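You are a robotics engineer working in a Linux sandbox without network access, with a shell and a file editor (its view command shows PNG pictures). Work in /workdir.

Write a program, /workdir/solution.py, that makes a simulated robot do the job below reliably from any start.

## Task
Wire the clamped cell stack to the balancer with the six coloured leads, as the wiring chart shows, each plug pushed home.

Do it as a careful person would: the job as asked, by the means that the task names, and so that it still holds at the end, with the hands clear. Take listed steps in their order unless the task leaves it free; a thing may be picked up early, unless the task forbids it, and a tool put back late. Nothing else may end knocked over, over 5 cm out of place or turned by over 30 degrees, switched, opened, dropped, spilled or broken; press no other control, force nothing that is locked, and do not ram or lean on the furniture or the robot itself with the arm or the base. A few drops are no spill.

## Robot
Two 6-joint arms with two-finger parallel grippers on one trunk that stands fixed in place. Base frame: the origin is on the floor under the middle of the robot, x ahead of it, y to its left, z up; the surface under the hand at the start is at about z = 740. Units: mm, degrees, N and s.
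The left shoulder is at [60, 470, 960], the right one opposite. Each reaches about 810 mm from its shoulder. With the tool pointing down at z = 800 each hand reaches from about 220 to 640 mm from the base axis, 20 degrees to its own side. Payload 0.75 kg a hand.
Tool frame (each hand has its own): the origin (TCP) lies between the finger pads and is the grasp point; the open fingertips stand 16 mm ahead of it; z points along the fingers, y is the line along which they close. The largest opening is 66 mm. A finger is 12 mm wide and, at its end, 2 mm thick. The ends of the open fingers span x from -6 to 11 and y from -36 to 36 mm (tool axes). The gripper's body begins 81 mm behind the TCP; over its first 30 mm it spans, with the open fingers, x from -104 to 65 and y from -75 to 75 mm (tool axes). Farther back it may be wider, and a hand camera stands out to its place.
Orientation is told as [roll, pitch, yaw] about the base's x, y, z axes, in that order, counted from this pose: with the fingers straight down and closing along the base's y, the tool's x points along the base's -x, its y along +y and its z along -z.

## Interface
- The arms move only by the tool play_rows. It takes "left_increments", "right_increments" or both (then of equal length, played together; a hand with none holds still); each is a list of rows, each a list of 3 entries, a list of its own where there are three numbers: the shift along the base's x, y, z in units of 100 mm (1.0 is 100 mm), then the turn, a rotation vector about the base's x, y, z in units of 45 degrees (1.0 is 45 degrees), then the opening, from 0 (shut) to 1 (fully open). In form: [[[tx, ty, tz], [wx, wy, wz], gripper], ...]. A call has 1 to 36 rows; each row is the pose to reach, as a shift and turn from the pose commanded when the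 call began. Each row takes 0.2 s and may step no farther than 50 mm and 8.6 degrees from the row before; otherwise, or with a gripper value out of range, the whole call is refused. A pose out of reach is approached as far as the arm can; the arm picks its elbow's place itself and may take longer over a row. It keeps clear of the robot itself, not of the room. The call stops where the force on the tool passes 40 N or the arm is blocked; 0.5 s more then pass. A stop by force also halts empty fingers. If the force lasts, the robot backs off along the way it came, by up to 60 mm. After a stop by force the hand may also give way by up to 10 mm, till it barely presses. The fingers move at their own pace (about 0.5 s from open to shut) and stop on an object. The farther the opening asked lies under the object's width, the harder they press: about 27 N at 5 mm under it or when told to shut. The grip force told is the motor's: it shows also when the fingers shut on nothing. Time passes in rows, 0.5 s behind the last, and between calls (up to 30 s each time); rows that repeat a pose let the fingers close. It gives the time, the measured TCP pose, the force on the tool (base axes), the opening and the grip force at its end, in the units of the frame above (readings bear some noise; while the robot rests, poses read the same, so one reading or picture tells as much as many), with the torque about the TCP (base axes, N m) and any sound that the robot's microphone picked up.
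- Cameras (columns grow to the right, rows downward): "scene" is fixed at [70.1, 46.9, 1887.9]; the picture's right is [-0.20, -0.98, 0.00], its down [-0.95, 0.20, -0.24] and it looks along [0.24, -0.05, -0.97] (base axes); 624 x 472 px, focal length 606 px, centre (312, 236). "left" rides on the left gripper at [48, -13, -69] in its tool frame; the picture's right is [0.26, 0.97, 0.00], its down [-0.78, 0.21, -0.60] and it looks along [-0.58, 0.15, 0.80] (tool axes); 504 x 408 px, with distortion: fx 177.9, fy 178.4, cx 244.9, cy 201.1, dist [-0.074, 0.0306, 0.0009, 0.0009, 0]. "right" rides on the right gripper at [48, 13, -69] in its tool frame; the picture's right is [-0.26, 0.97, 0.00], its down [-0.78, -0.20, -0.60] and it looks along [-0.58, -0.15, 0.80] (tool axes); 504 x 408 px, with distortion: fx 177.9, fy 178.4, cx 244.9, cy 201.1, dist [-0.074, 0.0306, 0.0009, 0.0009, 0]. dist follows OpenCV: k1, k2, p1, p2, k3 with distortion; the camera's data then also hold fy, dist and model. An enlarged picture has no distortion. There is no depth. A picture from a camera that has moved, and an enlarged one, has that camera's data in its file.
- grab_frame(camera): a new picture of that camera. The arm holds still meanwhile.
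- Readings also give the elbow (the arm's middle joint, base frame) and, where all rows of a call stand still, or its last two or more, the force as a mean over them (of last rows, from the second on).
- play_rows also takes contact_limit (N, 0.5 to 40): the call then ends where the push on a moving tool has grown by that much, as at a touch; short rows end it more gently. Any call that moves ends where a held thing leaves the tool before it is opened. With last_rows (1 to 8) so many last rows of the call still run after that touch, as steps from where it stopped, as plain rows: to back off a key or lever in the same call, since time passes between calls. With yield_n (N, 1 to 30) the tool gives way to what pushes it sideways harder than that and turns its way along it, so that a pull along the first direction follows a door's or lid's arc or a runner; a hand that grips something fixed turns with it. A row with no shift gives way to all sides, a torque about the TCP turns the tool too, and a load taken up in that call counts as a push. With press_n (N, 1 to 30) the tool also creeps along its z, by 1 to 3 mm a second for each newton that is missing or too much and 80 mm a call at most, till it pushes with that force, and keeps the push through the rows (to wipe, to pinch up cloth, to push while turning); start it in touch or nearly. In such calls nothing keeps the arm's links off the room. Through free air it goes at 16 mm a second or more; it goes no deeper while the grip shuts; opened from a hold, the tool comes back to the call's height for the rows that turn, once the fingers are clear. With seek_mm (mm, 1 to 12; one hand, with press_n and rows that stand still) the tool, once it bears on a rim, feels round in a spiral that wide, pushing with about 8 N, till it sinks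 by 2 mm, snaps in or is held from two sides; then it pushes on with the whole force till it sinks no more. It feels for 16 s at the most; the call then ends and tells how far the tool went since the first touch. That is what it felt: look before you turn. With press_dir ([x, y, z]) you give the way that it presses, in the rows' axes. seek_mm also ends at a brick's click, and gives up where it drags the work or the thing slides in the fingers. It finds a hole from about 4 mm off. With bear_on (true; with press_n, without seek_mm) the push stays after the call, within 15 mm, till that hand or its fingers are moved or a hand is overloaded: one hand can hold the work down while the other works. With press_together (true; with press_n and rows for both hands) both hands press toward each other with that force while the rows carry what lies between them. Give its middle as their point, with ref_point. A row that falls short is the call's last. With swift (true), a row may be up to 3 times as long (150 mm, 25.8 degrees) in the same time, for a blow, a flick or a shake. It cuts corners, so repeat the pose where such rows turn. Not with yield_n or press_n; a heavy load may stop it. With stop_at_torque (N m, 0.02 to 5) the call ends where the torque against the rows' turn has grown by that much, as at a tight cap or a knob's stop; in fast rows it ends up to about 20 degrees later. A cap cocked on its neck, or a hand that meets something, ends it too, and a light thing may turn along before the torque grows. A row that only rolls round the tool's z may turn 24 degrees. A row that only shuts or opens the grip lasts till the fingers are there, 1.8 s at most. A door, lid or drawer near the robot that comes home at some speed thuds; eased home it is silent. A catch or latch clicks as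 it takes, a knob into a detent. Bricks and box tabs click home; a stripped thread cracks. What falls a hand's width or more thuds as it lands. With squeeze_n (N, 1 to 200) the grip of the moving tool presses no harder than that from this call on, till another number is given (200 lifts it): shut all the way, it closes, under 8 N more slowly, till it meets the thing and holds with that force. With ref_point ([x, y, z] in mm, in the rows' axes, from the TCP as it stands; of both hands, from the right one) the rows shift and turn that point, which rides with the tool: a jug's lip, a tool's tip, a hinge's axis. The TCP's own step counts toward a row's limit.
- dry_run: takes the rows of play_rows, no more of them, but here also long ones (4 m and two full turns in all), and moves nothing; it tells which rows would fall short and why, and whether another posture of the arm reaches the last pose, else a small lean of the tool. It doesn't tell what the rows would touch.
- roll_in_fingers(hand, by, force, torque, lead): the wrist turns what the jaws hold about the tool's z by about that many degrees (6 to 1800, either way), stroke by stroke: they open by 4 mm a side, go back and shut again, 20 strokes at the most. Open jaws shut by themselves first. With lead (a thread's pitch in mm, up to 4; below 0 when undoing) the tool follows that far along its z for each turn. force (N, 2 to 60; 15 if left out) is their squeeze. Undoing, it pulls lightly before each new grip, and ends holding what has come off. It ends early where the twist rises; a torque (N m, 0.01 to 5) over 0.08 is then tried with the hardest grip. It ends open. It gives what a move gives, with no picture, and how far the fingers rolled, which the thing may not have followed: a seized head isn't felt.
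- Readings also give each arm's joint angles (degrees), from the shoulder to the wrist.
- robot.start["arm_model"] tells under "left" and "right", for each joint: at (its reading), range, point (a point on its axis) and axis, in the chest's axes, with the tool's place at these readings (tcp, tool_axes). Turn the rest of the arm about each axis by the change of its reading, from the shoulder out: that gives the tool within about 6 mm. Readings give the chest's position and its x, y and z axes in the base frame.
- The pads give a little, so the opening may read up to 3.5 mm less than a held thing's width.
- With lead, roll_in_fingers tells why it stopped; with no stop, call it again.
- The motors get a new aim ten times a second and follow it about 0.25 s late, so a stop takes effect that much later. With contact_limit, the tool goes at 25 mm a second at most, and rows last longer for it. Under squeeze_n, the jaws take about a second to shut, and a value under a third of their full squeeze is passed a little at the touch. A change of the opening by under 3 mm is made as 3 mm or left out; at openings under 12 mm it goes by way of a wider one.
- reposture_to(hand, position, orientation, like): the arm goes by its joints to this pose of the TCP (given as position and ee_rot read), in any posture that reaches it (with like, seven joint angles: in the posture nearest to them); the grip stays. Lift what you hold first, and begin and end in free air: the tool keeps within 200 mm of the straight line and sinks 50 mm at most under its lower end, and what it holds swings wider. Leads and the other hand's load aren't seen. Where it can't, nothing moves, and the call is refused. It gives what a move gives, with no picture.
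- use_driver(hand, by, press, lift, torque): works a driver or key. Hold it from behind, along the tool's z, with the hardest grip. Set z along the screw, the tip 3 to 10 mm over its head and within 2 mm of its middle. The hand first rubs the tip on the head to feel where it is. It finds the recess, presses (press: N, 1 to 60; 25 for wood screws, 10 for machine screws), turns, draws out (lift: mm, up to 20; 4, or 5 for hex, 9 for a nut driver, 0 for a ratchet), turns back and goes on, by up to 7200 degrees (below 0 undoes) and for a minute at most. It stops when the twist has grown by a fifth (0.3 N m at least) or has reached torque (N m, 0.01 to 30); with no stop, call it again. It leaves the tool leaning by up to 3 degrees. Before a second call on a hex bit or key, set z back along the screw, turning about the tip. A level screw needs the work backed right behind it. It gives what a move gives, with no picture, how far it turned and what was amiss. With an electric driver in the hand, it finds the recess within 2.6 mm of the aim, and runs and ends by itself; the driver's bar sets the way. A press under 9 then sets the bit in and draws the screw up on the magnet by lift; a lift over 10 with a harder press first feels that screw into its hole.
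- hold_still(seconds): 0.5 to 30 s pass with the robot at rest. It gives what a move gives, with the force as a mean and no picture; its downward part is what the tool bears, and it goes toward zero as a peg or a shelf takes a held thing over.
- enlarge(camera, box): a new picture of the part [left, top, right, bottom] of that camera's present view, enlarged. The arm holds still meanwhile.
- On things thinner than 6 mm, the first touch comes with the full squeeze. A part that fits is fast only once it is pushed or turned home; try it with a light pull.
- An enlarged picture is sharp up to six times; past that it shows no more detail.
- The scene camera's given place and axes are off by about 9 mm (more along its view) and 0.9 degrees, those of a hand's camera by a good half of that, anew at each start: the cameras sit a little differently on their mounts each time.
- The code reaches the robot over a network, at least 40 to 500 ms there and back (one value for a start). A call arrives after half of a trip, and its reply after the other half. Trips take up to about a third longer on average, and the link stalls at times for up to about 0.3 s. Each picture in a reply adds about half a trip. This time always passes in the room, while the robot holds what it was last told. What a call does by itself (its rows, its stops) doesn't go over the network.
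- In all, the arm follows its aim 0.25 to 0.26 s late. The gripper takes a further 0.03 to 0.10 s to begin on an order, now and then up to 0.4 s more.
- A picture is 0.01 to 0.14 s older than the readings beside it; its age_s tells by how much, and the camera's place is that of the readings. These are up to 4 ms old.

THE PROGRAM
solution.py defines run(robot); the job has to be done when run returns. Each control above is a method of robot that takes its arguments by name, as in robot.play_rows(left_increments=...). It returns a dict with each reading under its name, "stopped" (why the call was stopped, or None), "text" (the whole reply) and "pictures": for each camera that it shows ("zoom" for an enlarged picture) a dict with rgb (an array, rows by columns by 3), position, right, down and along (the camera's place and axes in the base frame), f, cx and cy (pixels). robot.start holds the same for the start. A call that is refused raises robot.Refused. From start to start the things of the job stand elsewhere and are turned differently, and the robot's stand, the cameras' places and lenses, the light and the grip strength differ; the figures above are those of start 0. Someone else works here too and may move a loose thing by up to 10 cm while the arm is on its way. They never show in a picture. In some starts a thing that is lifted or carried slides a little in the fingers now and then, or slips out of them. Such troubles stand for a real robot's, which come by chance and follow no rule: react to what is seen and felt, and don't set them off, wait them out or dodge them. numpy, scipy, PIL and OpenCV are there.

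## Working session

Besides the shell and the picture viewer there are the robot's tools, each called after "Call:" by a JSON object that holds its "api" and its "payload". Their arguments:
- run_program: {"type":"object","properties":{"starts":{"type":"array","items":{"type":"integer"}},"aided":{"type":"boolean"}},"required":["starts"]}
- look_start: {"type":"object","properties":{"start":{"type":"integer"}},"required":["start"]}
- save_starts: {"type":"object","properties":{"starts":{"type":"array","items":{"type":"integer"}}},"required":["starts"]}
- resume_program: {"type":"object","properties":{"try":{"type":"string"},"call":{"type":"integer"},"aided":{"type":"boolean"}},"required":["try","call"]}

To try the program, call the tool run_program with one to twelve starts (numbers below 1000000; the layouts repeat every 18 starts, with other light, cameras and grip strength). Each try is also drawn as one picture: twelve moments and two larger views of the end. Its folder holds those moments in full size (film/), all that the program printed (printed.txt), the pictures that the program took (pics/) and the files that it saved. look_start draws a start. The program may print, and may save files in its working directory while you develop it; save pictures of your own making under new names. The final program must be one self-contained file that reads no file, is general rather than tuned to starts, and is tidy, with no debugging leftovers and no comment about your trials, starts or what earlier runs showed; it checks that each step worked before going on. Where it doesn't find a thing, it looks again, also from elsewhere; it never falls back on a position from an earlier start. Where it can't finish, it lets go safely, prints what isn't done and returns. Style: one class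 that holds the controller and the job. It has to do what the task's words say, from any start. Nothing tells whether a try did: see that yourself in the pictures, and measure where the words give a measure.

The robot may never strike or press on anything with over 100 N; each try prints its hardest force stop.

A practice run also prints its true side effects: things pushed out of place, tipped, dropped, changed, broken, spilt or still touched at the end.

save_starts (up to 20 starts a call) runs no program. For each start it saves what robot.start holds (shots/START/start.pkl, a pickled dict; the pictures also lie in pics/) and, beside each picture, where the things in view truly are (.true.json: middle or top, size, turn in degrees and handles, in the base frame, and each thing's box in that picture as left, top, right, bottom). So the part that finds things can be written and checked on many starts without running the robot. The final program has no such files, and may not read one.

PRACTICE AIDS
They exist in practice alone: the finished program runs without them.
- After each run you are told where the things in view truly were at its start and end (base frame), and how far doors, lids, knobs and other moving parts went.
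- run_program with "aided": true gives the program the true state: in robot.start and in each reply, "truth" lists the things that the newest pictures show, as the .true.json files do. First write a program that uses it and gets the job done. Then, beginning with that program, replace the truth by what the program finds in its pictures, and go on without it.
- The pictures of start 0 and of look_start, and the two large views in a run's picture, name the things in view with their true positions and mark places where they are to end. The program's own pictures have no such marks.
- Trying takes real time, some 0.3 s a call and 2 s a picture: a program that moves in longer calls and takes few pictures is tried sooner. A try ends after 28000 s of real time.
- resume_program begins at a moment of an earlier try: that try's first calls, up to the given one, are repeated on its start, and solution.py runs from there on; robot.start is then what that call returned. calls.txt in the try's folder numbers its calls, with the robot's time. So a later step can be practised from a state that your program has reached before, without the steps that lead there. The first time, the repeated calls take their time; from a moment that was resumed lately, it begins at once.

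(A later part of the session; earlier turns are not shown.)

```bash
cd /workdir && sed -i "s#'src/#'#g" tmp/e41.py && cat tmp/e41.py && cat tmp/ed.py && wc -l src/*.py
```

```text
exec(open('tmp/ed.py').read())
A,D,F,G,H='a_head.py','d_base.py','f_take.py','g_insert.py','h_job.py'
between(A,"WIRING = {","\n# Socket panels","""WIRING = {'blue': ('B3', '4'), 'red': ('B4', '5'), 'black': ('B0', '1'),
          'white': ('T', '6'), 'yellow': ('B1', '2'), 'green': ('B2', '3')}
""")
sub(A,"AIR_GRIP = grip_pose(42, -1, 10)","AIR_GRIP = grip_pose(42, -1, 9.3)")
sub(D,"""        self.misjudged = {(hand, colour): np.zeros(3) for hand in SIDE for colour in WIRING}
        self.tried = {name: [] for name in SOCKETS}
""","""        self.failed = {name: [] for name in SOCKETS}
""")
sub(D,"""        self.snapped |= 'snap' in self.reading['text']
""","""        sounds = ' '.join(re.findall(r'heard:.*', self.reading['text']))
        self.snapped |= 'snap' in sounds
        for plug in self.plugged.values():
            plug.trusted &= 'pop' not in sounds
""")
between(F,"    def close_on(","    def holds(",'''    def shut_on(self, hand, colour, plug, grip, spare=0):
        """Shuts the fingers on a plug in that pose; tells whether they met its body and at most spare besides."""
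        opening = self.opening[hand]
        self.set_opening(hand, 0)
        self.felt_nothing = self.reading[hand + '_opening'] < BODY_WIDTH / 2
        if -1.6 < self.reading[hand + '_opening'] - BODY_WIDTH < 1.6 + spare:
            self.held[hand] = SimpleNamespace(colour=colour, pose=inverse(grip))
            self.held[hand].pose[[0, 2], 3] = (inverse(self.tool(hand)) @ plug)[[0, 2], 3]
        else:
            self.set_opening(hand, opening)
        return self.holds(hand)

    def grasp(self, hand, colour, plug, grip, spare=0):
        """From hovering, takes hold of a plug that is in that pose; tells whether the hand has it."""
        if not (self.descend(hand, plug @ grip) and self.shut_on(hand, colour, plug, grip, spare)):
            self.step(hand, -HOVER * (plug @ grip)[:3, 2], speed=15)
        return self.holds(hand)

    def pick(self, plan):
        """Takes the plug from the table and lifts it; tells whether the hand has it.

        A plug that keeps proving too wide lies on its edge and is taken across its corners.
        """
        hand, plug = plan.hand, plan.plug
        spare = 5.5 * (sum(apart(missed, plug.pose) < 25 for missed in self.misses) > 1)
        self.opening[hand] = plan.opening
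        self.misses.append(plug.pose @ plan.grip)
        if plan.opening < BODY_WIDTH:
            self.make_room(hand, plug.pose @ plan.grip)
            self.lying[plug.colour] = []
        elif self.grasp(hand, plug.colour, plug.pose, plan.grip, spare):
            self.lying[plug.colour] = []
            self.step(hand, 70 * Z, speed=12)
            self.check_hold(hand)
        return self.holds(hand)

''')
sub(F,"""                cost += 6 * abs((pose[:3, 0] @ plug[:3, 0]) * (pose[:3, 0] @ plug[:3, 1]))
""","""                askew = abs((pose[:3, 0] @ plug[:3, 0]) * (pose[:3, 0] @ plug[:3, 1]))
                cost += 6 * askew + 60 * max(askew - 0.35, 0)
""")
between(F,"    def meeting_point(","    def hoist(",'''    def meeting_point(self, holder, tilt=0):
        """Where a lead's end can hang for the other hand to take, with the holder's postures for it.

        tilt allows for a plug that points toward the other arm, which then has to reach farther.
        """
        options = []
        for ahead, side, height in itertools.product((95, 130), range(-50, 151, 50), (220, 250, 280)):
            end = np.array([self.panel['stack'][0, 3] - ahead, side * SIDE[holder], self.table + height])
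            plug = frame(tilt * heading(bearing(shoulder(OTHER[holder]) - end)) - Z, X, end)
            postures = self.hoist_postures(holder, end)
            if postures:
                cost = postures[0][0] + min(self.catch_pose(OTHER[holder], plug)[0], 50)
                options.append((cost + ahead / 8 - height / 30 + 3 * (height < 250), end, postures))
        return min(options, key=lambda option: option[0], default=(0, end, []))[1:]

''')
between(F,"    def offer(","    def spot_hanging(",'''    def offer(self, hand, tilt):
        """Holds the hanging lead where the other hand can take its end."""
        self.park(OTHER[hand])
        self.follow({hand: self.hoist_path(hand, self.meeting_point(hand, tilt)[1])}, 20)

''')
sub(F,"""        colour, missed = self.held[OTHER[hand]].colour, []
        error = self.misjudged[hand, colour]
        for _ in range(8):""","""        colour, missed, error = self.held[OTHER[hand]].colour, [], np.zeros(3)
        for _ in range(10):""")
sub(F,"error[:] = np.clip(error + (AIR_GRIP @ self.held[hand].pose)[:3, 3] * [0.6, 0, 0.6], -10, 10)","error += (AIR_GRIP @ self.held[hand].pose)[:3, 3] * [0.3, 0, 0.3]")
between(F,"    def catch(",None,'''    def catch(self, hand):
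        """Takes the plug that hangs from the other hand; tells whether this hand has it."""
        for tilt in (0, 0.8):
            sides = []
            if self.holds(OTHER[hand]):
                self.offer(OTHER[hand], tilt)
            for _ in range(3):
                self.check_time()
                if self.holds(OTHER[hand]) and self.take_hanging(hand, self.spot_hanging(hand, sides)):
                    self.face_cable(hand)
                    return True
        return False

    def resting_poses(self, hand, places):
        """Tool poses that set the held plug down at one of these places from the stack, the best first."""
        others, options = [plug.pose for plugs in self.lying.values() for plug in plugs], []
        for place, azimuth, lean, roll in itertools.product(places, range(120, 241, 30), (0, 0.45, 0.95), (0, 180)):
            pose = frame(lean * heading(azimuth) - Z, heading(azimuth + roll), (0, 0, 0))
            plug = pose @ self.held[hand].pose
            lowest = np.r_[apply(plug, [PLUG_TAIL * Z, PLUG_TIP * Z]) - PLUG_HALF * Z, apply(pose, FINGER[:, :3])][:, 2].min()
            pose[:3, 3] = *(self.panel['stack'][:2, 3] + place), self.table + 8 - lowest
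            cost = self.reach_cost(hand, (pose, shift(HOVER * Z) @ pose), 28, others) + 10 * abs(plug[2, 2]) + 4 * plug[0, 2]
            options.append((cost + sum(max(90 - apart(pose, other), 0) / 10 for other in others), pose))
        return [pose for cost, pose in sorted(options, key=lambda option: option[0]) if cost < np.inf]

    def lay_down(self, hand):
        """Lays the held lead on the hand's side of the table, or before the panels if its other end is plugged in."""
        self.park(OTHER[hand])
        tethered = self.loose_count(self.held[hand].colour) < 2
        places = itertools.product((-130, -90), (0, 60, 200, 260)) if tethered else itertools.product((-60, 0), (290, 360, 430))
        poses = self.resting_poses(hand, [(x, y * SIDE[hand] - 100) for x, y in places])
        if poses and not tethered:
            self.hoist(hand, poses[0][:3, 3] + 130 * X)
        for pose in poses[:3]:
            if self.go(hand, shift(HOVER * Z) @ pose, speed=TETHERED_SPEED if tethered else 20):
                self.step(hand, -HOVER * Z, contact_limit=10)
                break
        self.let_go(hand, 28)
        self.back_out(hand)
        self.park(hand)
''')
sub(G,"""    def insertion(self, hand, socket, held, avoid=()):""","""    def insertion(self, hand, socket, held, avoid=(), azimuths=range(0, 360, 15)):""")
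sub(G,"for azimuth in range(0, 360, 15):\n            home","for azimuth in azimuths:\n            home")
between(G,"    def well_held(","    def find_mouth(",'''    def well_held(self, hand, slack=0):
        """Whether the plug sits in the fingers so that they can push it home or, with some slack, at least thread it."""
        load = self.held[hand]
        grip = inverse(load.pose)
        corner = apply(grip, (-2, 0, 17.5))
        return (grip[2, 0] > 0 and grip[2, 2] > 0.6 - 0.08 * slack and -16 - 3 * slack < corner[0] < 2 * slack - 2.7
                and abs(corner[2] + 3) < 8 + 2 * slack and abs(self.reading[hand + '_opening'] - BODY_WIDTH) < 2 + slack / 3
                and self.insertion(hand, socket_of(load.colour, hand), load.pose)[1] is not None)

''')
sub(G,"""        if hand == 'right' and SOCKETS[socket][1][0] < 0:
            for distance in (90, 60, 30):
                aside = shift((-distance, 0, 90)) @ pose""","""        x, y, _ = SOCKETS[socket][1]
        if hand == 'right' and x < 0:
            for distance in (90, 60, 30):
                aside = shift((-min(distance, 90 - y), 0, 90)) @ pose""")
between(G,"    def sweep(","        short = heading",'''    def sweep(self, hand, home, width, drop):
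        """Circles the pin low over the socket, wider and wider, to be rid of cables that would get under the plug.

        It ends on a stroke toward the hand, so that a pin that drags leaves the plug tipped the harmless way.
        """
        radii = np.minimum(np.arange(5, width + 12), width)
        angles = bearing(home[:3, 0]) + 30 * (np.arange(len(radii)) - len(radii) + 1)
        places = [radius * heading(angle) - drop * min(radius / 9, 1) * Z for radius, angle in zip(radii, angles)]
        places += [places[-1], places[-1] + (3 + drop) * Z, places[-1] / 2 + (3 + drop) * Z, 3 * Z]
        self.play({hand: [(place, np.zeros(3)) for place in places]})
        return self.holds(hand)

    def thread(self, hand, socket, home):
        """Sets the held plug's pin into the socket's mouth; gives that mouth, or None if the pin did not go in.

        After a failure at this socket it first sweeps: for cables in the air, and then for those that lie there.
        A push makes the soft arm slide away from its shoulder, so the pin lands a little short and circles there.
        """
        if not self.come_over(hand, socket, shift(HOVER * Z) @ home @ inverse(self.held[hand].pose)):
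            return None
        mouth, failures = self.align(hand, socket, home, self.socket(socket), (32, 22, 15, 10, 7)), len(self.failed[socket])
        if failures and self.sweep(hand, home, *((14, 0) if failures % 3 == 1 else (24, 4.5))):
            mouth = self.align(hand, socket, home, mouth, (12, 9, 7))
        if not self.holds(hand):
            return None
''')
sub(G,"""        if not self.well_held(hand, 1.5):
            return None
""","""        if not self.well_held(hand, 3) or (self.tool(hand) @ self.held[hand].pose)[2, 2] > -0.99:
            return None
""")
between(G,"    def stays_home(","    # ---- checking",'''    def grip_anew(self, hand, plug, gap):
        """Moves the open fingers to their place on a plug that stands that far above its seat, and shuts them."""
        pose, self.held[hand] = shift(gap * Z) @ plug.pose, None
        return (all(self.settle(hand, pose @ AIR_GRIP, tolerance) for tolerance in (1, 2))
                and self.shut_on(hand, plug.colour, pose, AIR_GRIP))

    def seat(self, hand, socket, plug):
        """Pushes the threaded plug home; tells whether it was heard and seen to be there. If not, it is gripped anew."""
        mouth, failures = apply(plug.pose, PLUG_FACE * Z), len(self.failed[socket])
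        if not self.well_held(hand, 0.3):
            gap = self.tip(hand)[2] - apply(plug.pose, PLUG_TIP * Z)[2]
            self.set_opening(hand, 22)
            self.grip_anew(hand, plug, gap)
        if self.holds(hand):
            self.press_home(hand, mouth, (15, 18, 18, 21, 24)[:3 + failures // 2])
        self.set_opening(hand, 22)
        gap = self.seat_gap(self.look(hand, plug.pose[:3, 3], 2.7), socket, plug)
        plug.trusted = self.snapped and (gap is None or gap < 1.5 + 0.15 * failures)
        if not plug.trusted:
            self.grip_anew(hand, plug, 5 if gap is None else gap)
        return plug.trusted

    def connect(self, hand):
        """Brings the held plug home in its socket and lets it go; tells whether it stands there now.

        Every third attempt comes from a new side.
        """
        colour = self.held[hand].colour
        socket = socket_of(colour, hand)
        for attempt in range(6):
            self.check_time()
            if not (self.ready(hand, 3) if attempt else self.well_held(hand, 3)):
                break
            home = self.insertion(hand, socket, self.held[hand].pose, self.failed[socket][2::3][-1:])[1]
            self.snapped = False
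            mouth = self.thread(hand, socket, home)
            if mouth is not None:
                plug = SimpleNamespace(colour=colour, pose=rigid(home[:3, :3], mouth + PLUG_FACE * Z), pushed=False)
                if self.seat(hand, socket, plug) or not self.draw_out(hand, socket):
                    self.plugged[socket] = plug
                    self.release(hand)
                    if plug.trusted or not self.unplug(hand, socket):
                        return True
            self.failed[socket].append(home)
            self.step(hand, max(self.socket(socket)[2] + 100 - self.tool(hand)[2, 3], 0) * Z, speed=TETHERED_SPEED)
        return False

''')
between(G,"    def regrip(","    def unplug(",'''    def regrip(self, hand, socket, gap=0, spare=0):
        """Takes hold again of a plug in its socket, or feels that the socket is empty; tells whether the hand has it."""
        plug, missed, empty = self.plugged[socket], [], 0
        faces = bearing(plug.pose[:3, 0]) + np.add.outer((0, 90, 180, 270), (0, -15, 15)).ravel()
        if not self.holds(OTHER[hand]):
            self.park(OTHER[hand])
        for opening in (22, 28, 22):
            del self.plugged[socket]
            home = self.insertion(hand, socket, inverse(AIR_GRIP), missed[1:], faces)[1]
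            self.plugged[socket] = plug
            if home is None:
                break
            pose = rigid(home[:3, :3], plug.pose[:3, 3] + gap * Z)
            self.opening[hand], self.felt_nothing = opening, False
            if self.go(hand, pose @ AIR_GRIP @ shift(-HOVER * Z)) and self.grasp(hand, plug.colour, pose, AIR_GRIP, spare):
                plug.pose[:3, :3] = home[:3, :3]
                return True
            missed.append(home)
            empty += self.felt_nothing
            self.back_out(hand)
        if empty > 1:
            del self.plugged[socket]
        return False

''')
sub(G,"""        A plug that stands out or cannot be seen gets another push. One that still stands out is put in anew.""",
"""        A plug that stands out, or is unseen and in doubt, gets another push. If it still stands out, it is put in anew.""")
sub(G,"""            if plug and not plug.pushed and (gap is None or gap > 1):
                if self.regrip(hand, socket, gap or 0):""","""            if plug and not plug.pushed and (not plug.trusted if gap is None else gap > 1 + 0.4 * plug.trusted):
                if self.regrip(hand, socket, gap or 0, 5):""")
between(H,"    def stand_by(","    def change_over(",'''    def stand_by(self):
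        """Brings the held plugs high up on their own sides, so that the cable hangs clear of the panels."""
        goals = {hand: self.level_posture(hand, self.panel['stack'][:3, 3] + (-60, 175 * SIDE[hand] - 105, 210))[1]
                 for hand in SIDE if self.holds(hand)}
        self.follow({hand: self.path_through(hand, [q]) for hand, q in goals.items() if q is not None}, TETHERED_SPEED)
        return self.holds('left') and self.holds('right')

''')
sub(H,"""                if not (self.holds(hand) and self.connect(hand)):
                    if not self.unplug(other, socket_of(colour, other)):
                        break
                    self.change_over(hand)
""","""                if not (self.holds(hand) and self.connect(hand)):
                    self.start_over(colour, other)
""")
sub(H,"""                self.offer(holders[0])
""","")
sub(H,"""    def ready(""",'''    def start_over(self, colour, hand):
        """Unplugs the end of a lead that is in and holds the lead up by it, so that its other end can be taken anew."""
        socket = socket_of(colour, hand)
        self.stand_by()
        if self.unplug(hand, socket) and self.holds(hand):
            if self.holds(OTHER[hand]):
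                self.change_over(OTHER[hand])
            else:
                self.hoist(hand, self.socket(socket) - 70 * X)

    def ready(''')
def sub(path, old, new, count=1):
    path='/workdir/src/'+path; s=open(path).read(); assert old in s, (path, old); open(path,'w').write(s.replace(old,new,count))
def between(path, a, b, new):
    path='/workdir/src/'+path; s=open(path).read(); i=s.index(a); j=s.index(b,i) if b else len(s); open(path,'w').write(s[:i]+new+s[j:])
   228 src/a_head.py
   128 src/b_disc.py
   192 src/c_plug.py
   373 src/d_base.py
   124 src/dev.py
    54 src/e_find.py
   314 src/f_take.py
   268 src/g_insert.py
   108 src/h_job.py
    12 src/x1.py
     8 src/x10.py
    14 src/x2.py
    23 src/x3.py
    33 src/x4.py
    15 src/x5.py
    37 src/x6.py
    49 src/x7.py
    16 src/x8.py
    23 src/x9.py
  2019 total
```

```bash
cd /workdir && python3 tmp/e41.py && cat src/a_head.py src/d_base.py
```

```text
"""Wires the cell stack to the balancer with the six coloured leads.

The arms are first calibrated against the two socket panels. Each plug is then found with a hand
camera, taken by its body, set over its socket by sight, pushed home and checked. Plugs that the
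inserting arm cannot take are passed over by the other hand or first laid down in a better place.
Lengths are in mm and angles in degrees; poses are 4 x 4 matrices in the base frame.
"""
import itertools
import re
from types import SimpleNamespace

import cv2
import numpy as np
from scipy import ndimage
from scipy.optimize import least_squares
from scipy.spatial.transform import Rotation

X, Y, Z = np.eye(3)
SIDE = {'left': 1.0, 'right': -1.0}
OTHER = {'left': 'right', 'right': 'left'}

# The wiring chart: lead colour -> (socket on the stack, socket on the balancer), in an order that keeps the way free.
WIRING = {'blue': ('B3', '4'), 'red': ('B4', '5'), 'black': ('B0', '1'),
          'white': ('T', '6'), 'yellow': ('B1', '2'), 'green': ('B2', '3')}

# Socket panels: names row by row from the far left, pitch along x and y, height, outline.
PANELS = {'stack': SimpleNamespace(names=('B1', 'T', 'B3', 'B0', 'B2', 'B4'), pitch=(60, 50), height=122,
                                   low=(-61, -80), high=(57, 80)),
          'balancer': SimpleNamespace(names=('1', '2', '3', '4', '5', '6'), pitch=(50, 45), height=45,
                                      low=(-57, -73), high=(108, 73))}
SOCKETS = {name: (key, np.array([(0.5 - i // 3) * panel.pitch[0], (1 - i % 3) * panel.pitch[1], 0.0]))
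           for key, panel in PANELS.items() for i, name in enumerate(panel.names)}
DISC_RADIUS = 10.6
TABLE_HEIGHT = 740.0

# Plug frame: origin in the middle of the body, z along the pin.
PLUG_HALF, PLUG_BEVEL, PLUG_FACE, PLUG_TIP, PLUG_TAIL = 6.5, 2.93, 16.0, 32.0, -28.0
BODY_WIDTH = 12.0
HANG_LENGTH, CABLE_BEND = 486.0, 28.0

# Tints as (log red/green, log blue/green) against the stack's grey top, with the range of their strength.
TINTS = {'neutral': ((0.02, -0.025), 0, 1.5), 'mat': ((-0.2, 0.135), 0.85, 1.3), 'brass': ((0.07, -0.32), 0.65, 1.5),
         'green': ((-0.6, -0.44), 0.55, 2), 'blue': ((-0.33, 0.5), 0.72, 2), 'red': ((0.8, 0.02), 0.5, 2),
         'yellow': ((0.15, -0.95), 0.75, 2)}

JOINT_RANGE = np.array([[-175, 175], [-104, 70], [20, 178], [-175, 175], [12, 126], [-175, 175]], float)
FULL_OPENING = 66.0
WRIST_LENGTH = 199.7
HOVER, OVER_CABLES = 60.0, 260.0
TETHERED_SPEED = 8.0
TIME_LIMIT, HARD_STOP = 3300.0, 70.0
STILL = (np.zeros(3), np.zeros(3))

# The hand as spheres (x, y, z, radius) in the tool frame; a finger's y counts from its pad.
FINGER = np.array([[x, y, z, r] for xs, y, z, r in (
    ((-1, 6.5), 1, 16, 1.5), ((-3.5, 7.5), 3.5, 8, 2.5), ((-6, 8), 6, -3, 4.5), ((-9, 8), 10.5, -17, 7.5),
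    ((-13, 9), 14.5, -33, 10), ((-18, 17), 17, -49, 11.5), ((-10, 10), 17, -66, 13)) for x in xs])
PALM = np.array([[x, y, -85, 16] for x in (-8, 7) for y in range(-63, 64, 21)]
                + [[x, y, z, 9] for x, z in ((-107, -115), (-102, -102), (-69, -117), (-74, -130)) for y in (-15, 15)]
                + [[-88, 0, -116, 20], [-50, 0, -122, 16], [-10, 0, -115, 34], [0, 0, -150, 36], [0, 0, -190, 38],
                   [55, -16, -81, 14], [32, -8, -86, 8]])


def socket_of(colour, hand):
    """The left hand serves the stack and the right hand the balancer."""
    return WIRING[colour][hand == 'right']


def unit(v):
    return np.asarray(v, float) / np.linalg.norm(v)


def rigid(rotation=np.eye(3), origin=(0, 0, 0)):
    pose = np.eye(4)
    pose[:3, :3], pose[:3, 3] = rotation, origin
    return pose


def shift(v):
    return rigid(origin=v)


def spin(axis, angle):
    """Turn about the x (0), y (1) or z (2) axis."""
    c, s = np.cos(np.radians(angle)), np.sin(np.radians(angle))
    i, j = (axis + 1) % 3, (axis + 2) % 3
    pose = np.eye(4)
    pose[i, i], pose[i, j], pose[j, i], pose[j, j] = c, -s, s, c
    return pose


def nudge(v):
    """Pose from a rotation vector and a shift."""
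    return rigid(cv2.Rodrigues(np.radians(np.array(v[:3], float)))[0], v[3:6])


def turn_between(a, b):
    """Rotation vector, in base axes, that takes pose a to pose b."""
    return Rotation.from_matrix(b[:3, :3] @ a[:3, :3].T).as_rotvec(degrees=True)


def apart(a, b):
    return np.linalg.norm(a[:3, 3] - b[:3, 3])


def inverse(pose):
    return rigid(pose[:3, :3].T, -pose[:3, :3].T @ pose[:3, 3])


def apply(pose, points):
    return np.asarray(points, float) @ pose[:3, :3].T + pose[:3, 3]


def frame(z, x, origin):
    """Pose with its z along z and its x as near to x as can be."""
    z = unit(z)
    y = unit(np.cross(z, x))
    return rigid(np.c_[np.cross(y, z), y, z], origin)


def heading(angle):
    return np.array([np.cos(np.radians(angle)), np.sin(np.radians(angle)), 0.0])


def bearing(v):
    return np.degrees(np.arctan2(v[1], v[0]))


def shoulder(hand):
    return np.array([60.0, 470.0 * SIDE[hand], 960.0])


def arm_chain(hand, q):
    """Elbow, wrist and tool pose at these joint angles."""
    s = SIDE[hand]
    upper = shift(shoulder(hand)) @ spin(2, -s * q[0]) @ spin(1, q[1])
    elbow = upper @ shift((60, 0, 300)) @ spin(1, q[2])
    wrist = elbow @ shift((0, 0, 300)) @ spin(2, -s * q[3]) @ spin(1, q[4]) @ spin(2, -s * q[5])
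    return elbow[:3, 3], wrist[:3, 3], wrist @ shift(WRIST_LENGTH * Z)


def forward(hand, q):
    return arm_chain(hand, q)[2]


def backward(hand, pose):
    """Joint angles for a tool pose, or None where it is out of reach."""
    s = SIDE[hand]
    w = apply(pose, -WRIST_LENGTH * Z) - shoulder(hand)
    upper, skew = np.hypot(60, 300), np.arctan2(60, 300)
    c = (w @ w - upper ** 2 - 300 ** 2) / (2 * upper * 300)
    if abs(c) > 1:
        return None
    bend = np.arccos(c)
    lift = np.arctan2(np.hypot(w[0], w[1]), w[2]) - np.arctan2(300 * np.sin(bend), upper + 300 * np.cos(bend))
    m = inverse(spin(2, bearing(w)) @ spin(1, np.degrees(lift + bend))) @ pose
    return np.degrees([-s * np.arctan2(w[1], w[0]), lift - skew, bend + skew, -s * np.arctan2(m[1, 2], m[0, 2]),
                       np.arccos(np.clip(m[2, 2], -1, 1)), -s * np.arctan2(m[2, 1], -m[2, 0])])


def joint_margin(q):
    return -np.inf if q is None else np.minimum(q - JOINT_RANGE[:, 0], JOINT_RANGE[:, 1] - q).min()


def hand_spheres(hand, opening):
    finger = FINGER + [0, opening / 2, 0, 0]
    return np.vstack([finger, finger * [1, -1, 1, 1], PALM * [1, SIDE[hand], 1, 1]])


def arm_spheres(hand, q, opening):
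    """Centres and radii of the spheres that cover hand and forearm."""
    elbow, wrist, pose = arm_chain(hand, q)
    spheres = hand_spheres(hand, opening)
    forearm = wrist + np.linspace(0.13, 1, 7)[:, None] * (elbow - wrist)
    return np.vstack([apply(pose, spheres[:, :3]), forearm]), np.r_[spheres[:, 3], np.full(7, 40.0)]


def spheres_distance(a, b):
    return (np.linalg.norm(a[0][:, None] - b[0], axis=-1) - a[1][:, None] - b[1]).min()


def box_distance(points, low, high):
    d = np.maximum(np.subtract(low, points), np.subtract(points, high))
    return np.linalg.norm(np.maximum(d, 0), axis=-1) + np.minimum(d.max(-1), 0)


def segment_distance(points, a, b):
    along = np.clip((points - a) @ (b - a) / max((b - a) @ (b - a), 1e-9), 0, 1)
    return np.linalg.norm(points - a - along[..., None] * (b - a), axis=-1)


def camera_mount(hand):
    s = SIDE[hand]
    return frame((-0.5769, 0.1532 * s, 0.8023), (0.2565 * s, 0.9665, 0), (47.9, -12.8 * s, -69.1))


def grip_pose(lean, station, sink, facing=1):
    """Tool pose in the frame of a plug whose x is up.

    The fingers point down and lean toward the pin (facing 1) or the cable (-1); their lowest corner is at that
    station along the plug and sink below its axis.
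    """
    c, s = np.cos(np.radians(lean)), np.sin(np.radians(lean))
    pose = frame(s * facing * Z - c * X, s * X + c * facing * Z, station * Z - sink * X)
    return pose @ shift((2 if lean >= 0 else -7.5, 0, -17.5))


def hanging_cable(plug):
    """Points along a lead that hangs from a plug in that pose; the last is the middle of its far plug."""
    tail = -plug[:3, 2]
    outward = tail * [1, 1, 0] / max(np.hypot(*tail[:2]), 1e-6)
    first = np.arccos(np.clip(-tail[2], -0.999, 1)) / 2
    lengths = np.r_[np.arange(10, 130, 15), HANG_LENGTH]
    angles = 2 * np.arctan(np.tan(first / 2) * np.exp(-lengths / CABLE_BEND))
    out, up = 2 * CABLE_BEND * (np.sin(first) - np.sin(angles)), 2 * CABLE_BEND * (np.cos(angles) - np.cos(first)) - lengths
    return apply(plug, PLUG_TAIL * Z) + out[:, None] * outward + up[:, None] * Z


def cable_gap(hand, tool, cable):
    """Least gap between a cable, given as a chain of points, and the body of the hand."""
    spheres = PALM * [1, SIDE[hand], 1, 1]
    centres = apply(tool, spheres[:, :3])
    return min((segment_distance(centres, a, b) - spheres[:, 3]).min() for a, b in zip(cable, cable[1:]))


AIR_GRIP = grip_pose(42, -1, 9.3)


class Wirer:
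    """Drives the two arms and does the wiring job."""

    def __init__(self, robot):
        self.robot = robot
        self.reading = robot.start
        self.lens = {hand: robot.start['pictures'][hand] for hand in SIDE}
        self.opening = {hand: FULL_OPENING for hand in SIDE}
        self.offsets = {hand: np.zeros(6) for hand in SIDE}
        self.mount = {hand: camera_mount(hand) for hand in SIDE}
        self.grey = {}
        self.panel = {}
        self.table = TABLE_HEIGHT
        self.lying = {colour: [] for colour in WIRING}
        self.plugged = {}
        self.misses = []
        self.failed = {name: [] for name in SOCKETS}
        self.snapped = False
        self.felt_nothing = False
        self.held = {hand: None for hand in SIDE}

    # ---- state ----

    def read_joints(self, hand):
        """Joint angles as the motors tell them, for the tool pose that they report."""
        told = np.delete(np.array(self.reading[hand + '_joint angles'], float), 2)
        turn = Rotation.from_euler('xyz', self.reading[hand + '_ee_rot'], degrees=True).as_matrix()
        q = backward(hand, rigid(turn @ np.diag([-1.0, 1, -1]), self.reading[hand + '_position']))
        return q if q is not None and np.abs(q - told).max() < 3 else told

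    def joints(self, hand):
        return self.read_joints(hand) + self.offsets[hand]

    def tool(self, hand):
        return forward(hand, self.joints(hand))

    def check_time(self):
        if self.reading['time_s'] - self.robot.start['time_s'] > TIME_LIMIT:
            raise RuntimeError('the job takes too long')

    def socket(self, name):
        panel, point = SOCKETS[name]
        return apply(self.panel[panel], point)

    def clearance(self, hand, q, opening, loose=(), load=None):
        """Least gap between the arm and the room; the fingertips may come down to the table."""
        centres, radii = arm_spheres(hand, q, opening)
        if load:
            centres = np.vstack([centres, apply(forward(hand, q) @ load.pose, [PLUG_TAIL * Z, PLUG_TIP * Z])])
            radii = np.r_[radii, 8, 8]
        gaps = [centres[:, 2] - self.table + 12 * (radii < 8), box_distance(centres, (-300, -700, 0), (165, 700, 845))]
        for key, pose in self.panel.items():
            panel = PANELS[key]
            gaps.append(box_distance(apply(inverse(pose), centres), (*panel.low, -200), (*panel.high, 0))
                        + 4 * (radii < 8))
        if 'stack' in self.panel:
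            local = apply(inverse(self.panel['stack']), centres)
            gaps += [box_distance(local, (215, -340, -200), (600, 250, 230)), 300 - local[:, 0],
                     box_distance(local, (-60, 530, -200), (600, 900, 0))]
        for name in self.plugged:
            foot = self.socket(name)
            gaps.append(np.minimum(segment_distance(centres, foot, foot + 26 * Z) - 8,
                                   segment_distance(centres, foot, foot + 46 * Z) - 3))
        for plug in loose:
            gaps.append(segment_distance(centres, *apply(plug, [-12 * Z, 12 * Z])) - PLUG_HALF + 6 * (radii < 5))
        return (np.min(gaps, axis=0) - radii).min()

    # ---- motion ----

    def play(self, moves, **options):
        """Plays rows of (shift in mm, turn in degrees) for one hand or both; tells whether they ran to their end."""
        for hand, rows in moves.items():
            grip = float(np.clip(self.opening[hand] / FULL_OPENING, 0, 1))
            options[hand + '_increments'] = [[[float(v) / 100 for v in step], [float(v) / 45 for v in turn], grip]
                                             for step, turn in rows]
        self.reading = self.robot.play_rows(**options)
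        sounds = ' '.join(re.findall(r'heard:.*', self.reading['text']))
        self.snapped |= 'snap' in sounds
        for plug in self.plugged.values():
            plug.trusted &= 'pop' not in sounds
        if any(float(force) > HARD_STOP for force in re.findall(r'(\d[\d.]*) N', self.reading['stopped'] or '')):
            raise RuntimeError('an arm is caught on something')
        return not self.reading['stopped']

    def follow(self, paths, speed):
        """Moves each of these hands through a dense list of joint angles that begins where its arm is."""
        progress = {}
        for hand, path in paths.items():
            poses = [forward(hand, q - self.offsets[hand]) for q in path]
            costs = [max(apart(a, b) / speed, np.linalg.norm(turn_between(a, b)) / min(speed / 2, 7), np.abs(r - q).max() / 9, 1e-6)
                     for a, b, q, r in zip(poses, poses[1:], path, path[1:])]
            progress[hand] = np.r_[0, np.cumsum(costs)]
        count, poses = int(np.ceil(max((marks[-1] for marks in progress.values()), default=0))), {}
        for hand, path in paths.items():
            marks = np.linspace(0, progress[hand][-1], count + 1)
            poses[hand] = [forward(hand, q - self.offsets[hand]) for q in
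                           np.array([np.interp(marks, progress[hand], column) for column in np.transpose(path)]).T]
        for first in range(0, count, 24):
            if not self.play({hand: [(pose[:3, 3] - way[first][:3, 3], turn_between(way[first], pose))
                                     for pose in way[first + 1:first + 25]] for hand, way in poses.items()}):
                return False
        return True

    def stretch(self, hand, a, b):
        """Joint angles from a to b: the wrist turns evenly while the fingers keep to a straight line."""
        start, end = forward(hand, a)[:3, 3], forward(hand, b)[:3, 3]
        count = int(max(np.linalg.norm(end - start) / 15, np.abs(b - a).max() / 6)) + 1
        path = []
        for share in np.linspace(0, 1, count + 1)[1:]:
            q = a + share * (b - a)
            pose = forward(hand, q)
            miss = start + share * (end - start) - pose[:3, 3]
            slopes = np.array([forward(hand, q + step)[:3, 3] - pose[:3, 3] for step in np.eye(6)[:3]]).T
            q[:3] += np.linalg.solve(slopes.T @ slopes + 0.3 * np.eye(3), slopes.T @ miss)
            path.append(q)
        return path

    def path_through(self, hand, keys):
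        path = [self.joints(hand)]
        for q in keys:
            path += self.stretch(hand, path[-1], q)
        return path

    def raised(self, hand, q, height):
        """Joint angles with the fingers at least that high, the wrist as it is."""
        goal = forward(hand, q)[:3, 3]
        goal[2] = max(goal[2], height)
        fit = least_squares(lambda v: np.r_[forward(hand, np.r_[v, q[3:]])[:3, 3] - goal, 0.05 * (v - q[:3])],
                            np.clip(q[:3], JOINT_RANGE[:3, 0] + 6, JOINT_RANGE[:3, 1] - 6),
                            bounds=(JOINT_RANGE[:3, 0] + 5, JOINT_RANGE[:3, 1] - 5))
        return np.r_[fit.x, q[3:]]

    def path_clearance(self, hand, path):
        """Least gap along a path, where it is tighter than at its ends."""
        opening = max(self.reading[hand + '_opening'], self.opening[hand])
        other = arm_spheres(OTHER[hand], self.joints(OTHER[hand]), self.reading[OTHER[hand] + '_opening'])
        gaps = np.array([min(self.clearance(hand, q, opening, load=self.held[hand]),
                             spheres_distance(arm_spheres(hand, q, opening), other)) for q in path])
        steps = np.arange(len(path))
        allowed = np.minimum(np.minimum(gaps[0] - 2 + 3 * steps, gaps[-1] - 2 + 3 * steps[::-1]), 25)
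        return min((gaps - allowed).min(), min(joint_margin(q) for q in path[1:]) + 6)

    def travel(self, hand, goal, speed=40):
        """Goes to these joint angles, over the top of whatever is in the way; tells whether the hand got there."""
        if goal is None:
            return False
        careful = self.plugged and apart(self.tool(hand), forward(hand, goal)) > 50
        for heights in ((OVER_CABLES, 320) if careful else (0, 80, 140, 200, OVER_CABLES, 320), (OVER_CABLES, 320)):
            here, best = self.joints(hand), None
            for height in heights:
                path = self.path_through(hand, [self.raised(hand, q, self.table + height) for q in (here, goal) if height] + [goal])
                gap = self.path_clearance(hand, path)
                if best is None or gap > best[0]:
                    best = gap, path
                if gap >= 0:
                    break
            if self.follow({hand: best[1]}, speed):
                return True
            if self.held[hand]:
                self.step(hand, 30 * Z)
            else:
                self.back_out(hand)
        return False

    def back_out(self, hand):
        """Draws the empty hand up, too gently to pull a plug, and turns its fingers down so that cables slide off."""
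        for attempt in range(8):
            pose, turn = self.tool(hand), np.zeros(3)
            rise = self.table + OVER_CABLES - pose[2, 3]
            if rise < 10 and attempt > 1:
                return
            if attempt:
                top = pose[:3, 3] + max(rise + 25, 25) * Z
                down, outward = 0.7 * (attempt > 3) * heading(100 * attempt) - Z, heading(bearing(top - shoulder(hand)))
                goals = [frame(down + lean * outward, pose[:3, 0], top) for lean in (0, 0.2, 0.4, 0.7, 1)]
                turn = turn_between(pose, next((goal for goal in goals if joint_margin(backward(hand, goal)) > 8), pose))
            count = int(max(min(rise / 3.2, 24), np.linalg.norm(turn) / 5, 2))
            self.play({hand: [(np.zeros(3), turn * k / count) for k in range(1, count + 1)]}, press_n=4, press_dir=[0, 0, 1])

    def step(self, hand, by, turn=(0, 0, 0), speed=10, **options):
        """A short straight move of the commanded pose."""
        count = int(max(np.linalg.norm(by) / speed, np.linalg.norm(turn) / 4)) + 1
        return self.play({hand: [(np.multiply(by, k / count), np.multiply(turn, k / count))
                                 for k in range(1, count + 1)]}, **options)

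    def settle(self, hand, goal, tolerance):
        """Takes out what the soft joints left of the way to a pose; tells whether the hand is near it."""
        pose = self.tool(hand)
        miss, turn = goal[:3, 3] - pose[:3, 3], turn_between(pose, goal)
        if np.linalg.norm(miss) > 60 or np.linalg.norm(turn) > 30:
            return False
        return (np.linalg.norm(miss) < tolerance and np.linalg.norm(turn) < tolerance / 2) or self.step(hand, miss, turn)

    def go(self, hand, pose, tolerance=4, speed=40):
        """Travels to a tool pose and settles there; tells whether the hand got there."""
        return self.travel(hand, backward(hand, pose), speed) and self.settle(hand, pose, tolerance)

    def approach(self, hand, point, goal, axis, stages, tolerance):
        """Brings a point of the hand along an axis to each of these distances from the goal.

        The arm only advances and the wrist corrects sideways, so that the big joints never reverse in their play.
        """
        for count, distance in enumerate(list(stages) + [stages[-1]] * 6):
            pose = self.tool(hand)
            error = goal - apply(pose, point)
            ahead = error @ axis - distance
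            miss = error - (error @ axis) * axis
            if count >= len(stages) and np.linalg.norm(miss) < tolerance and ahead < 1:
                return True
            wrist = apply(pose, -WRIST_LENGTH * Z)
            lever = apply(pose, point) - wrist
            slide = miss - axis * (miss @ lever) / (axis @ lever)
            turn = np.cross(lever, slide) / (lever @ lever)
            advance = axis * max(ahead - slide @ axis, 0) if ahead > 0.7 else 0
            if not self.step(hand, advance + np.cross(turn, pose[:3, 3] - wrist), np.degrees(turn), speed=8):
                return False
        return True

    def wait(self, seconds):
        self.reading = self.robot.hold_still(seconds=seconds)

    def set_opening(self, hand, opening):
        self.opening[hand] = opening
        self.play({hand: [STILL] * 2})

    def park(self, hand):
        pose = frame(-Z, -X, (290, 440 * SIDE[hand], self.table + 290))
        if np.linalg.norm(self.tool(hand)[:3, 3] - pose[:3, 3]) > 40:
            self.travel(hand, backward(hand, pose))

    # ---- looking ----

    def look(self, hand, target, zoom):
        """An enlarged picture around a point, with the camera's calibrated pose."""
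        lens = self.lens[hand]
        size = np.array(lens['rgb'].shape[1::-1])
        p = apply(inverse(self.tool(hand) @ self.mount[hand]), target)
        ray = p[:2] / max(p[2], 1)
        bend = 1 + np.polyval([lens['dist'][1], lens['dist'][0], 0], ray @ ray) if 'dist' in lens else 1
        half = size / 2 / zoom
        middle = np.clip(ray * bend * lens['f'] + [lens['cx'], lens['cy']], half, size - half)
        box = [float(v) for v in np.r_[middle - half, middle + half]]
        picture = self.robot.enlarge(camera=hand, box=box)['pictures']['zoom']
        view = SimpleNamespace(hand=hand, q=self.read_joints(hand), image=np.float32(picture['rgb']), focal=picture['f'],
                               centre=np.array([picture['cx'], picture['cy']]) - 0.5)
        view.free = finger_mask(view, self.mount[hand], self.reading[hand + '_opening'])
        self.place_camera(view)
        if hand in self.grey:
            tint_maps(view, self.grey[hand])
        return view

    def place_camera(self, view):
        view.tool = forward(view.hand, view.q + self.offsets[view.hand])
        view.camera = view.tool @ self.mount[view.hand]
        view.to_camera = inverse(view.camera)

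    def viewpoint(self, hand, target, direction, distance, roll, sight=(-0.16, 0, 1)):
        """Tool pose whose camera sees the target from that direction, along the tool's line of sight."""
        camera = frame(-np.asarray(direction), heading(180 + roll), target + distance * unit(direction))
        return camera @ inverse(frame(sight, X, self.mount[hand][:3, 3]))

    def look_from_above(self, hand, target, distance, zoom, lean=np.zeros(3)):
        """Brings the camera over a point, as nearly from above as the arm allows, and looks; None if it cannot."""
        inward = unit((shoulder(hand) - target) * [1, 1, 0])
        here, options = self.joints(hand), []
        for tilt, roll in itertools.product((0, 0.2, 0.4, 0.7, 1.0), (0, -30, 30, -60, 60, -90, 90)):
            q = backward(hand, self.viewpoint(hand, target, Z + lean + tilt * inward, distance, roll))
            if joint_margin(q) > 8 and self.clearance(hand, q, 0) > 25:
                low = max(self.table + OVER_CABLES - 30 - forward(hand, q)[2, 3], 0) * bool(self.plugged)
                options.append((100 * tilt + abs(roll) / 3 + np.abs(q - here).max() / 10 + low, q))
        if not options:
            return None
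        self.opening[hand] = 0
        self.travel(hand, min(options, key=lambda option: option[0])[1])
        return self.look(hand, target, zoom)

    # ---- calibration ----

    def find_panels(self):
        """First sight of the stack and the balancer; gives the views that showed them."""
        views = []
        for key, middle in (('balancer', (440, -190)), ('stack', (440, 10))):
            for dx, dy, lean in ((0, 0, 0), (0, -70, 0), (0, 70, 0), (0, 0, -0.3), (60, -100, -0.3), (-60, 100, 0.2)):
                guess = shift((middle[0] + dx, middle[1] + dy, self.table + PANELS[key].height))
                view = self.look_from_above('right', guess[:3, 3], 350, 1.8, lean * X)
                found = view and find_panel(view, key, guess, 130)
                if found and len(found[1]) >= 5:
                    self.panel[key] = shift((*found[0][:2, 3], guess[2, 3]))
                    views.append(view)
                    break
            else:
                raise RuntimeError('the %s was not found' % key)
        return views

    def calibration_poses(self, hand, target, count, random):
        """Varied arm postures that show the target, in a short order."""
        poses = []
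        while len(poses) < count:
            pose = self.viewpoint(hand, target, Z + np.r_[random.uniform(-0.9, 0.9, 2), 0], random.uniform(170, 320),
                                  random.uniform(-90, 90) - 30 * SIDE[hand], (-0.2, random.uniform(-0.5, 0.5), 1))
            q = backward(hand, pose)
            if joint_margin(q) > 10 and self.clearance(hand, q, 0) > 55:
                poses.append(q)
        order = [self.joints(hand)]
        while poses:
            order.append(poses.pop(int(np.argmin([np.abs(q - order[-1]).max() for q in poses]))))
        return order[1:]

    def adjust(self, sightings):
        """Fits joint offsets, camera mounts and panel poses to all the discs seen."""
        spread = np.r_[np.tile([1, 0.5, 0.5, 2.5, 2, 4, 0.35, 0.35, 0.35, 4, 4, 8], 2), np.tile([100, 100, 5, 5], 2)]
        anchors = [np.r_[self.panel[key][:2, 3], TABLE_HEIGHT + PANELS[key].height] for key in PANELS]

        def install(v):
            for hand, part in zip(SIDE, v[:24].reshape(2, 12)):
                self.offsets[hand], self.mount[hand] = part[:6], camera_mount(hand) @ nudge(part[6:])
            for key, anchor, part in zip(PANELS, anchors, v[24:].reshape(2, 4)):
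                self.panel[key] = shift(anchor + part[:3]) @ spin(2, part[3])

        def residual(v):
            install(v)
            errors = [v / spread]
            for view, key, points, pixels, weights in sightings:
                self.place_camera(view)
                errors.append(weights @ (project(view, apply(self.panel[key], points)) - pixels).ravel())
            return np.concatenate(errors)

        install(least_squares(residual, np.zeros(32), x_scale=spread, loss='soft_l1', f_scale=3, max_nfev=12).x)
        self.table = np.mean([self.panel[key][2, 3] - PANELS[key].height for key in PANELS])

    def sight_panels(self, view, span):
        """What a view tells of the panels, weighted by the unsteadiness of the arm's readings."""
        self.place_camera(view)
        sightings = []
        for key, pose in self.panel.items():
            found = visible(view, project(view, pose[:3, 3])) and find_panel(view, key, pose, span)
            if not found or (span > 20 and len(found[1]) < 5):
                continue
            seen = apply(view.to_camera @ found[0], found[1])
            jitter = np.array([(project(view, apply(view.camera @ nudge(step), seen))
                                - project(view, apply(view.camera, seen))).ravel()
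                               for step in np.diag([0.1] * 3 + [0.35] * 3)]).T
            weights = np.linalg.inv(np.linalg.cholesky(jitter @ jitter.T + 0.01 * np.eye(len(jitter))))
            sightings.append((view, key, found[1], found[2], weights))
        return sightings

    def calibrate(self):
        """Learns where the hands and their cameras truly are, from views of the socket panels."""
        self.park('left')
        views, random = self.find_panels(), np.random.default_rng(0)
        sightings = [s for view in views for s in self.sight_panels(view, 30)]
        for hand, targets in (('right', ('balancer', 'stack')), ('left', ('stack', 'stack'))):
            self.opening[hand], good = 0, 0
            for target in targets * 3:
                for q in self.calibration_poses(hand, self.panel[target][:3, 3], 7, random):
                    self.travel(hand, q)
                    views.append(self.look(hand, self.panel[target][:3, 3], 2.2))
                    new = self.sight_panels(views[-1], 60 if good < 4 else 20)
                    sightings += new
                    good += bool(new)
                    if new and good in (1, 2, 4, 7):
                        self.adjust(sightings)
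                if good >= 11:
                    break
            if good < 7:
                raise RuntimeError('the %s camera could not be calibrated' % hand)
            self.park(hand)
        self.adjust(sightings)
        sightings = [s for view in views for s in self.sight_panels(view, 10)]
        self.adjust(sightings)
        top = apply(self.panel['stack'], [[(x, y, 0) for x in range(-40, 40, 4)] for y in range(-60, 60, 4)])
        for hand in SIDE:
            self.grey[hand] = np.median([np.median(sample(view.image, project(view, top)), (0, 1))
                                         for view, key, *_ in sightings if (view.hand, key) == (hand, 'stack')], 0)
```

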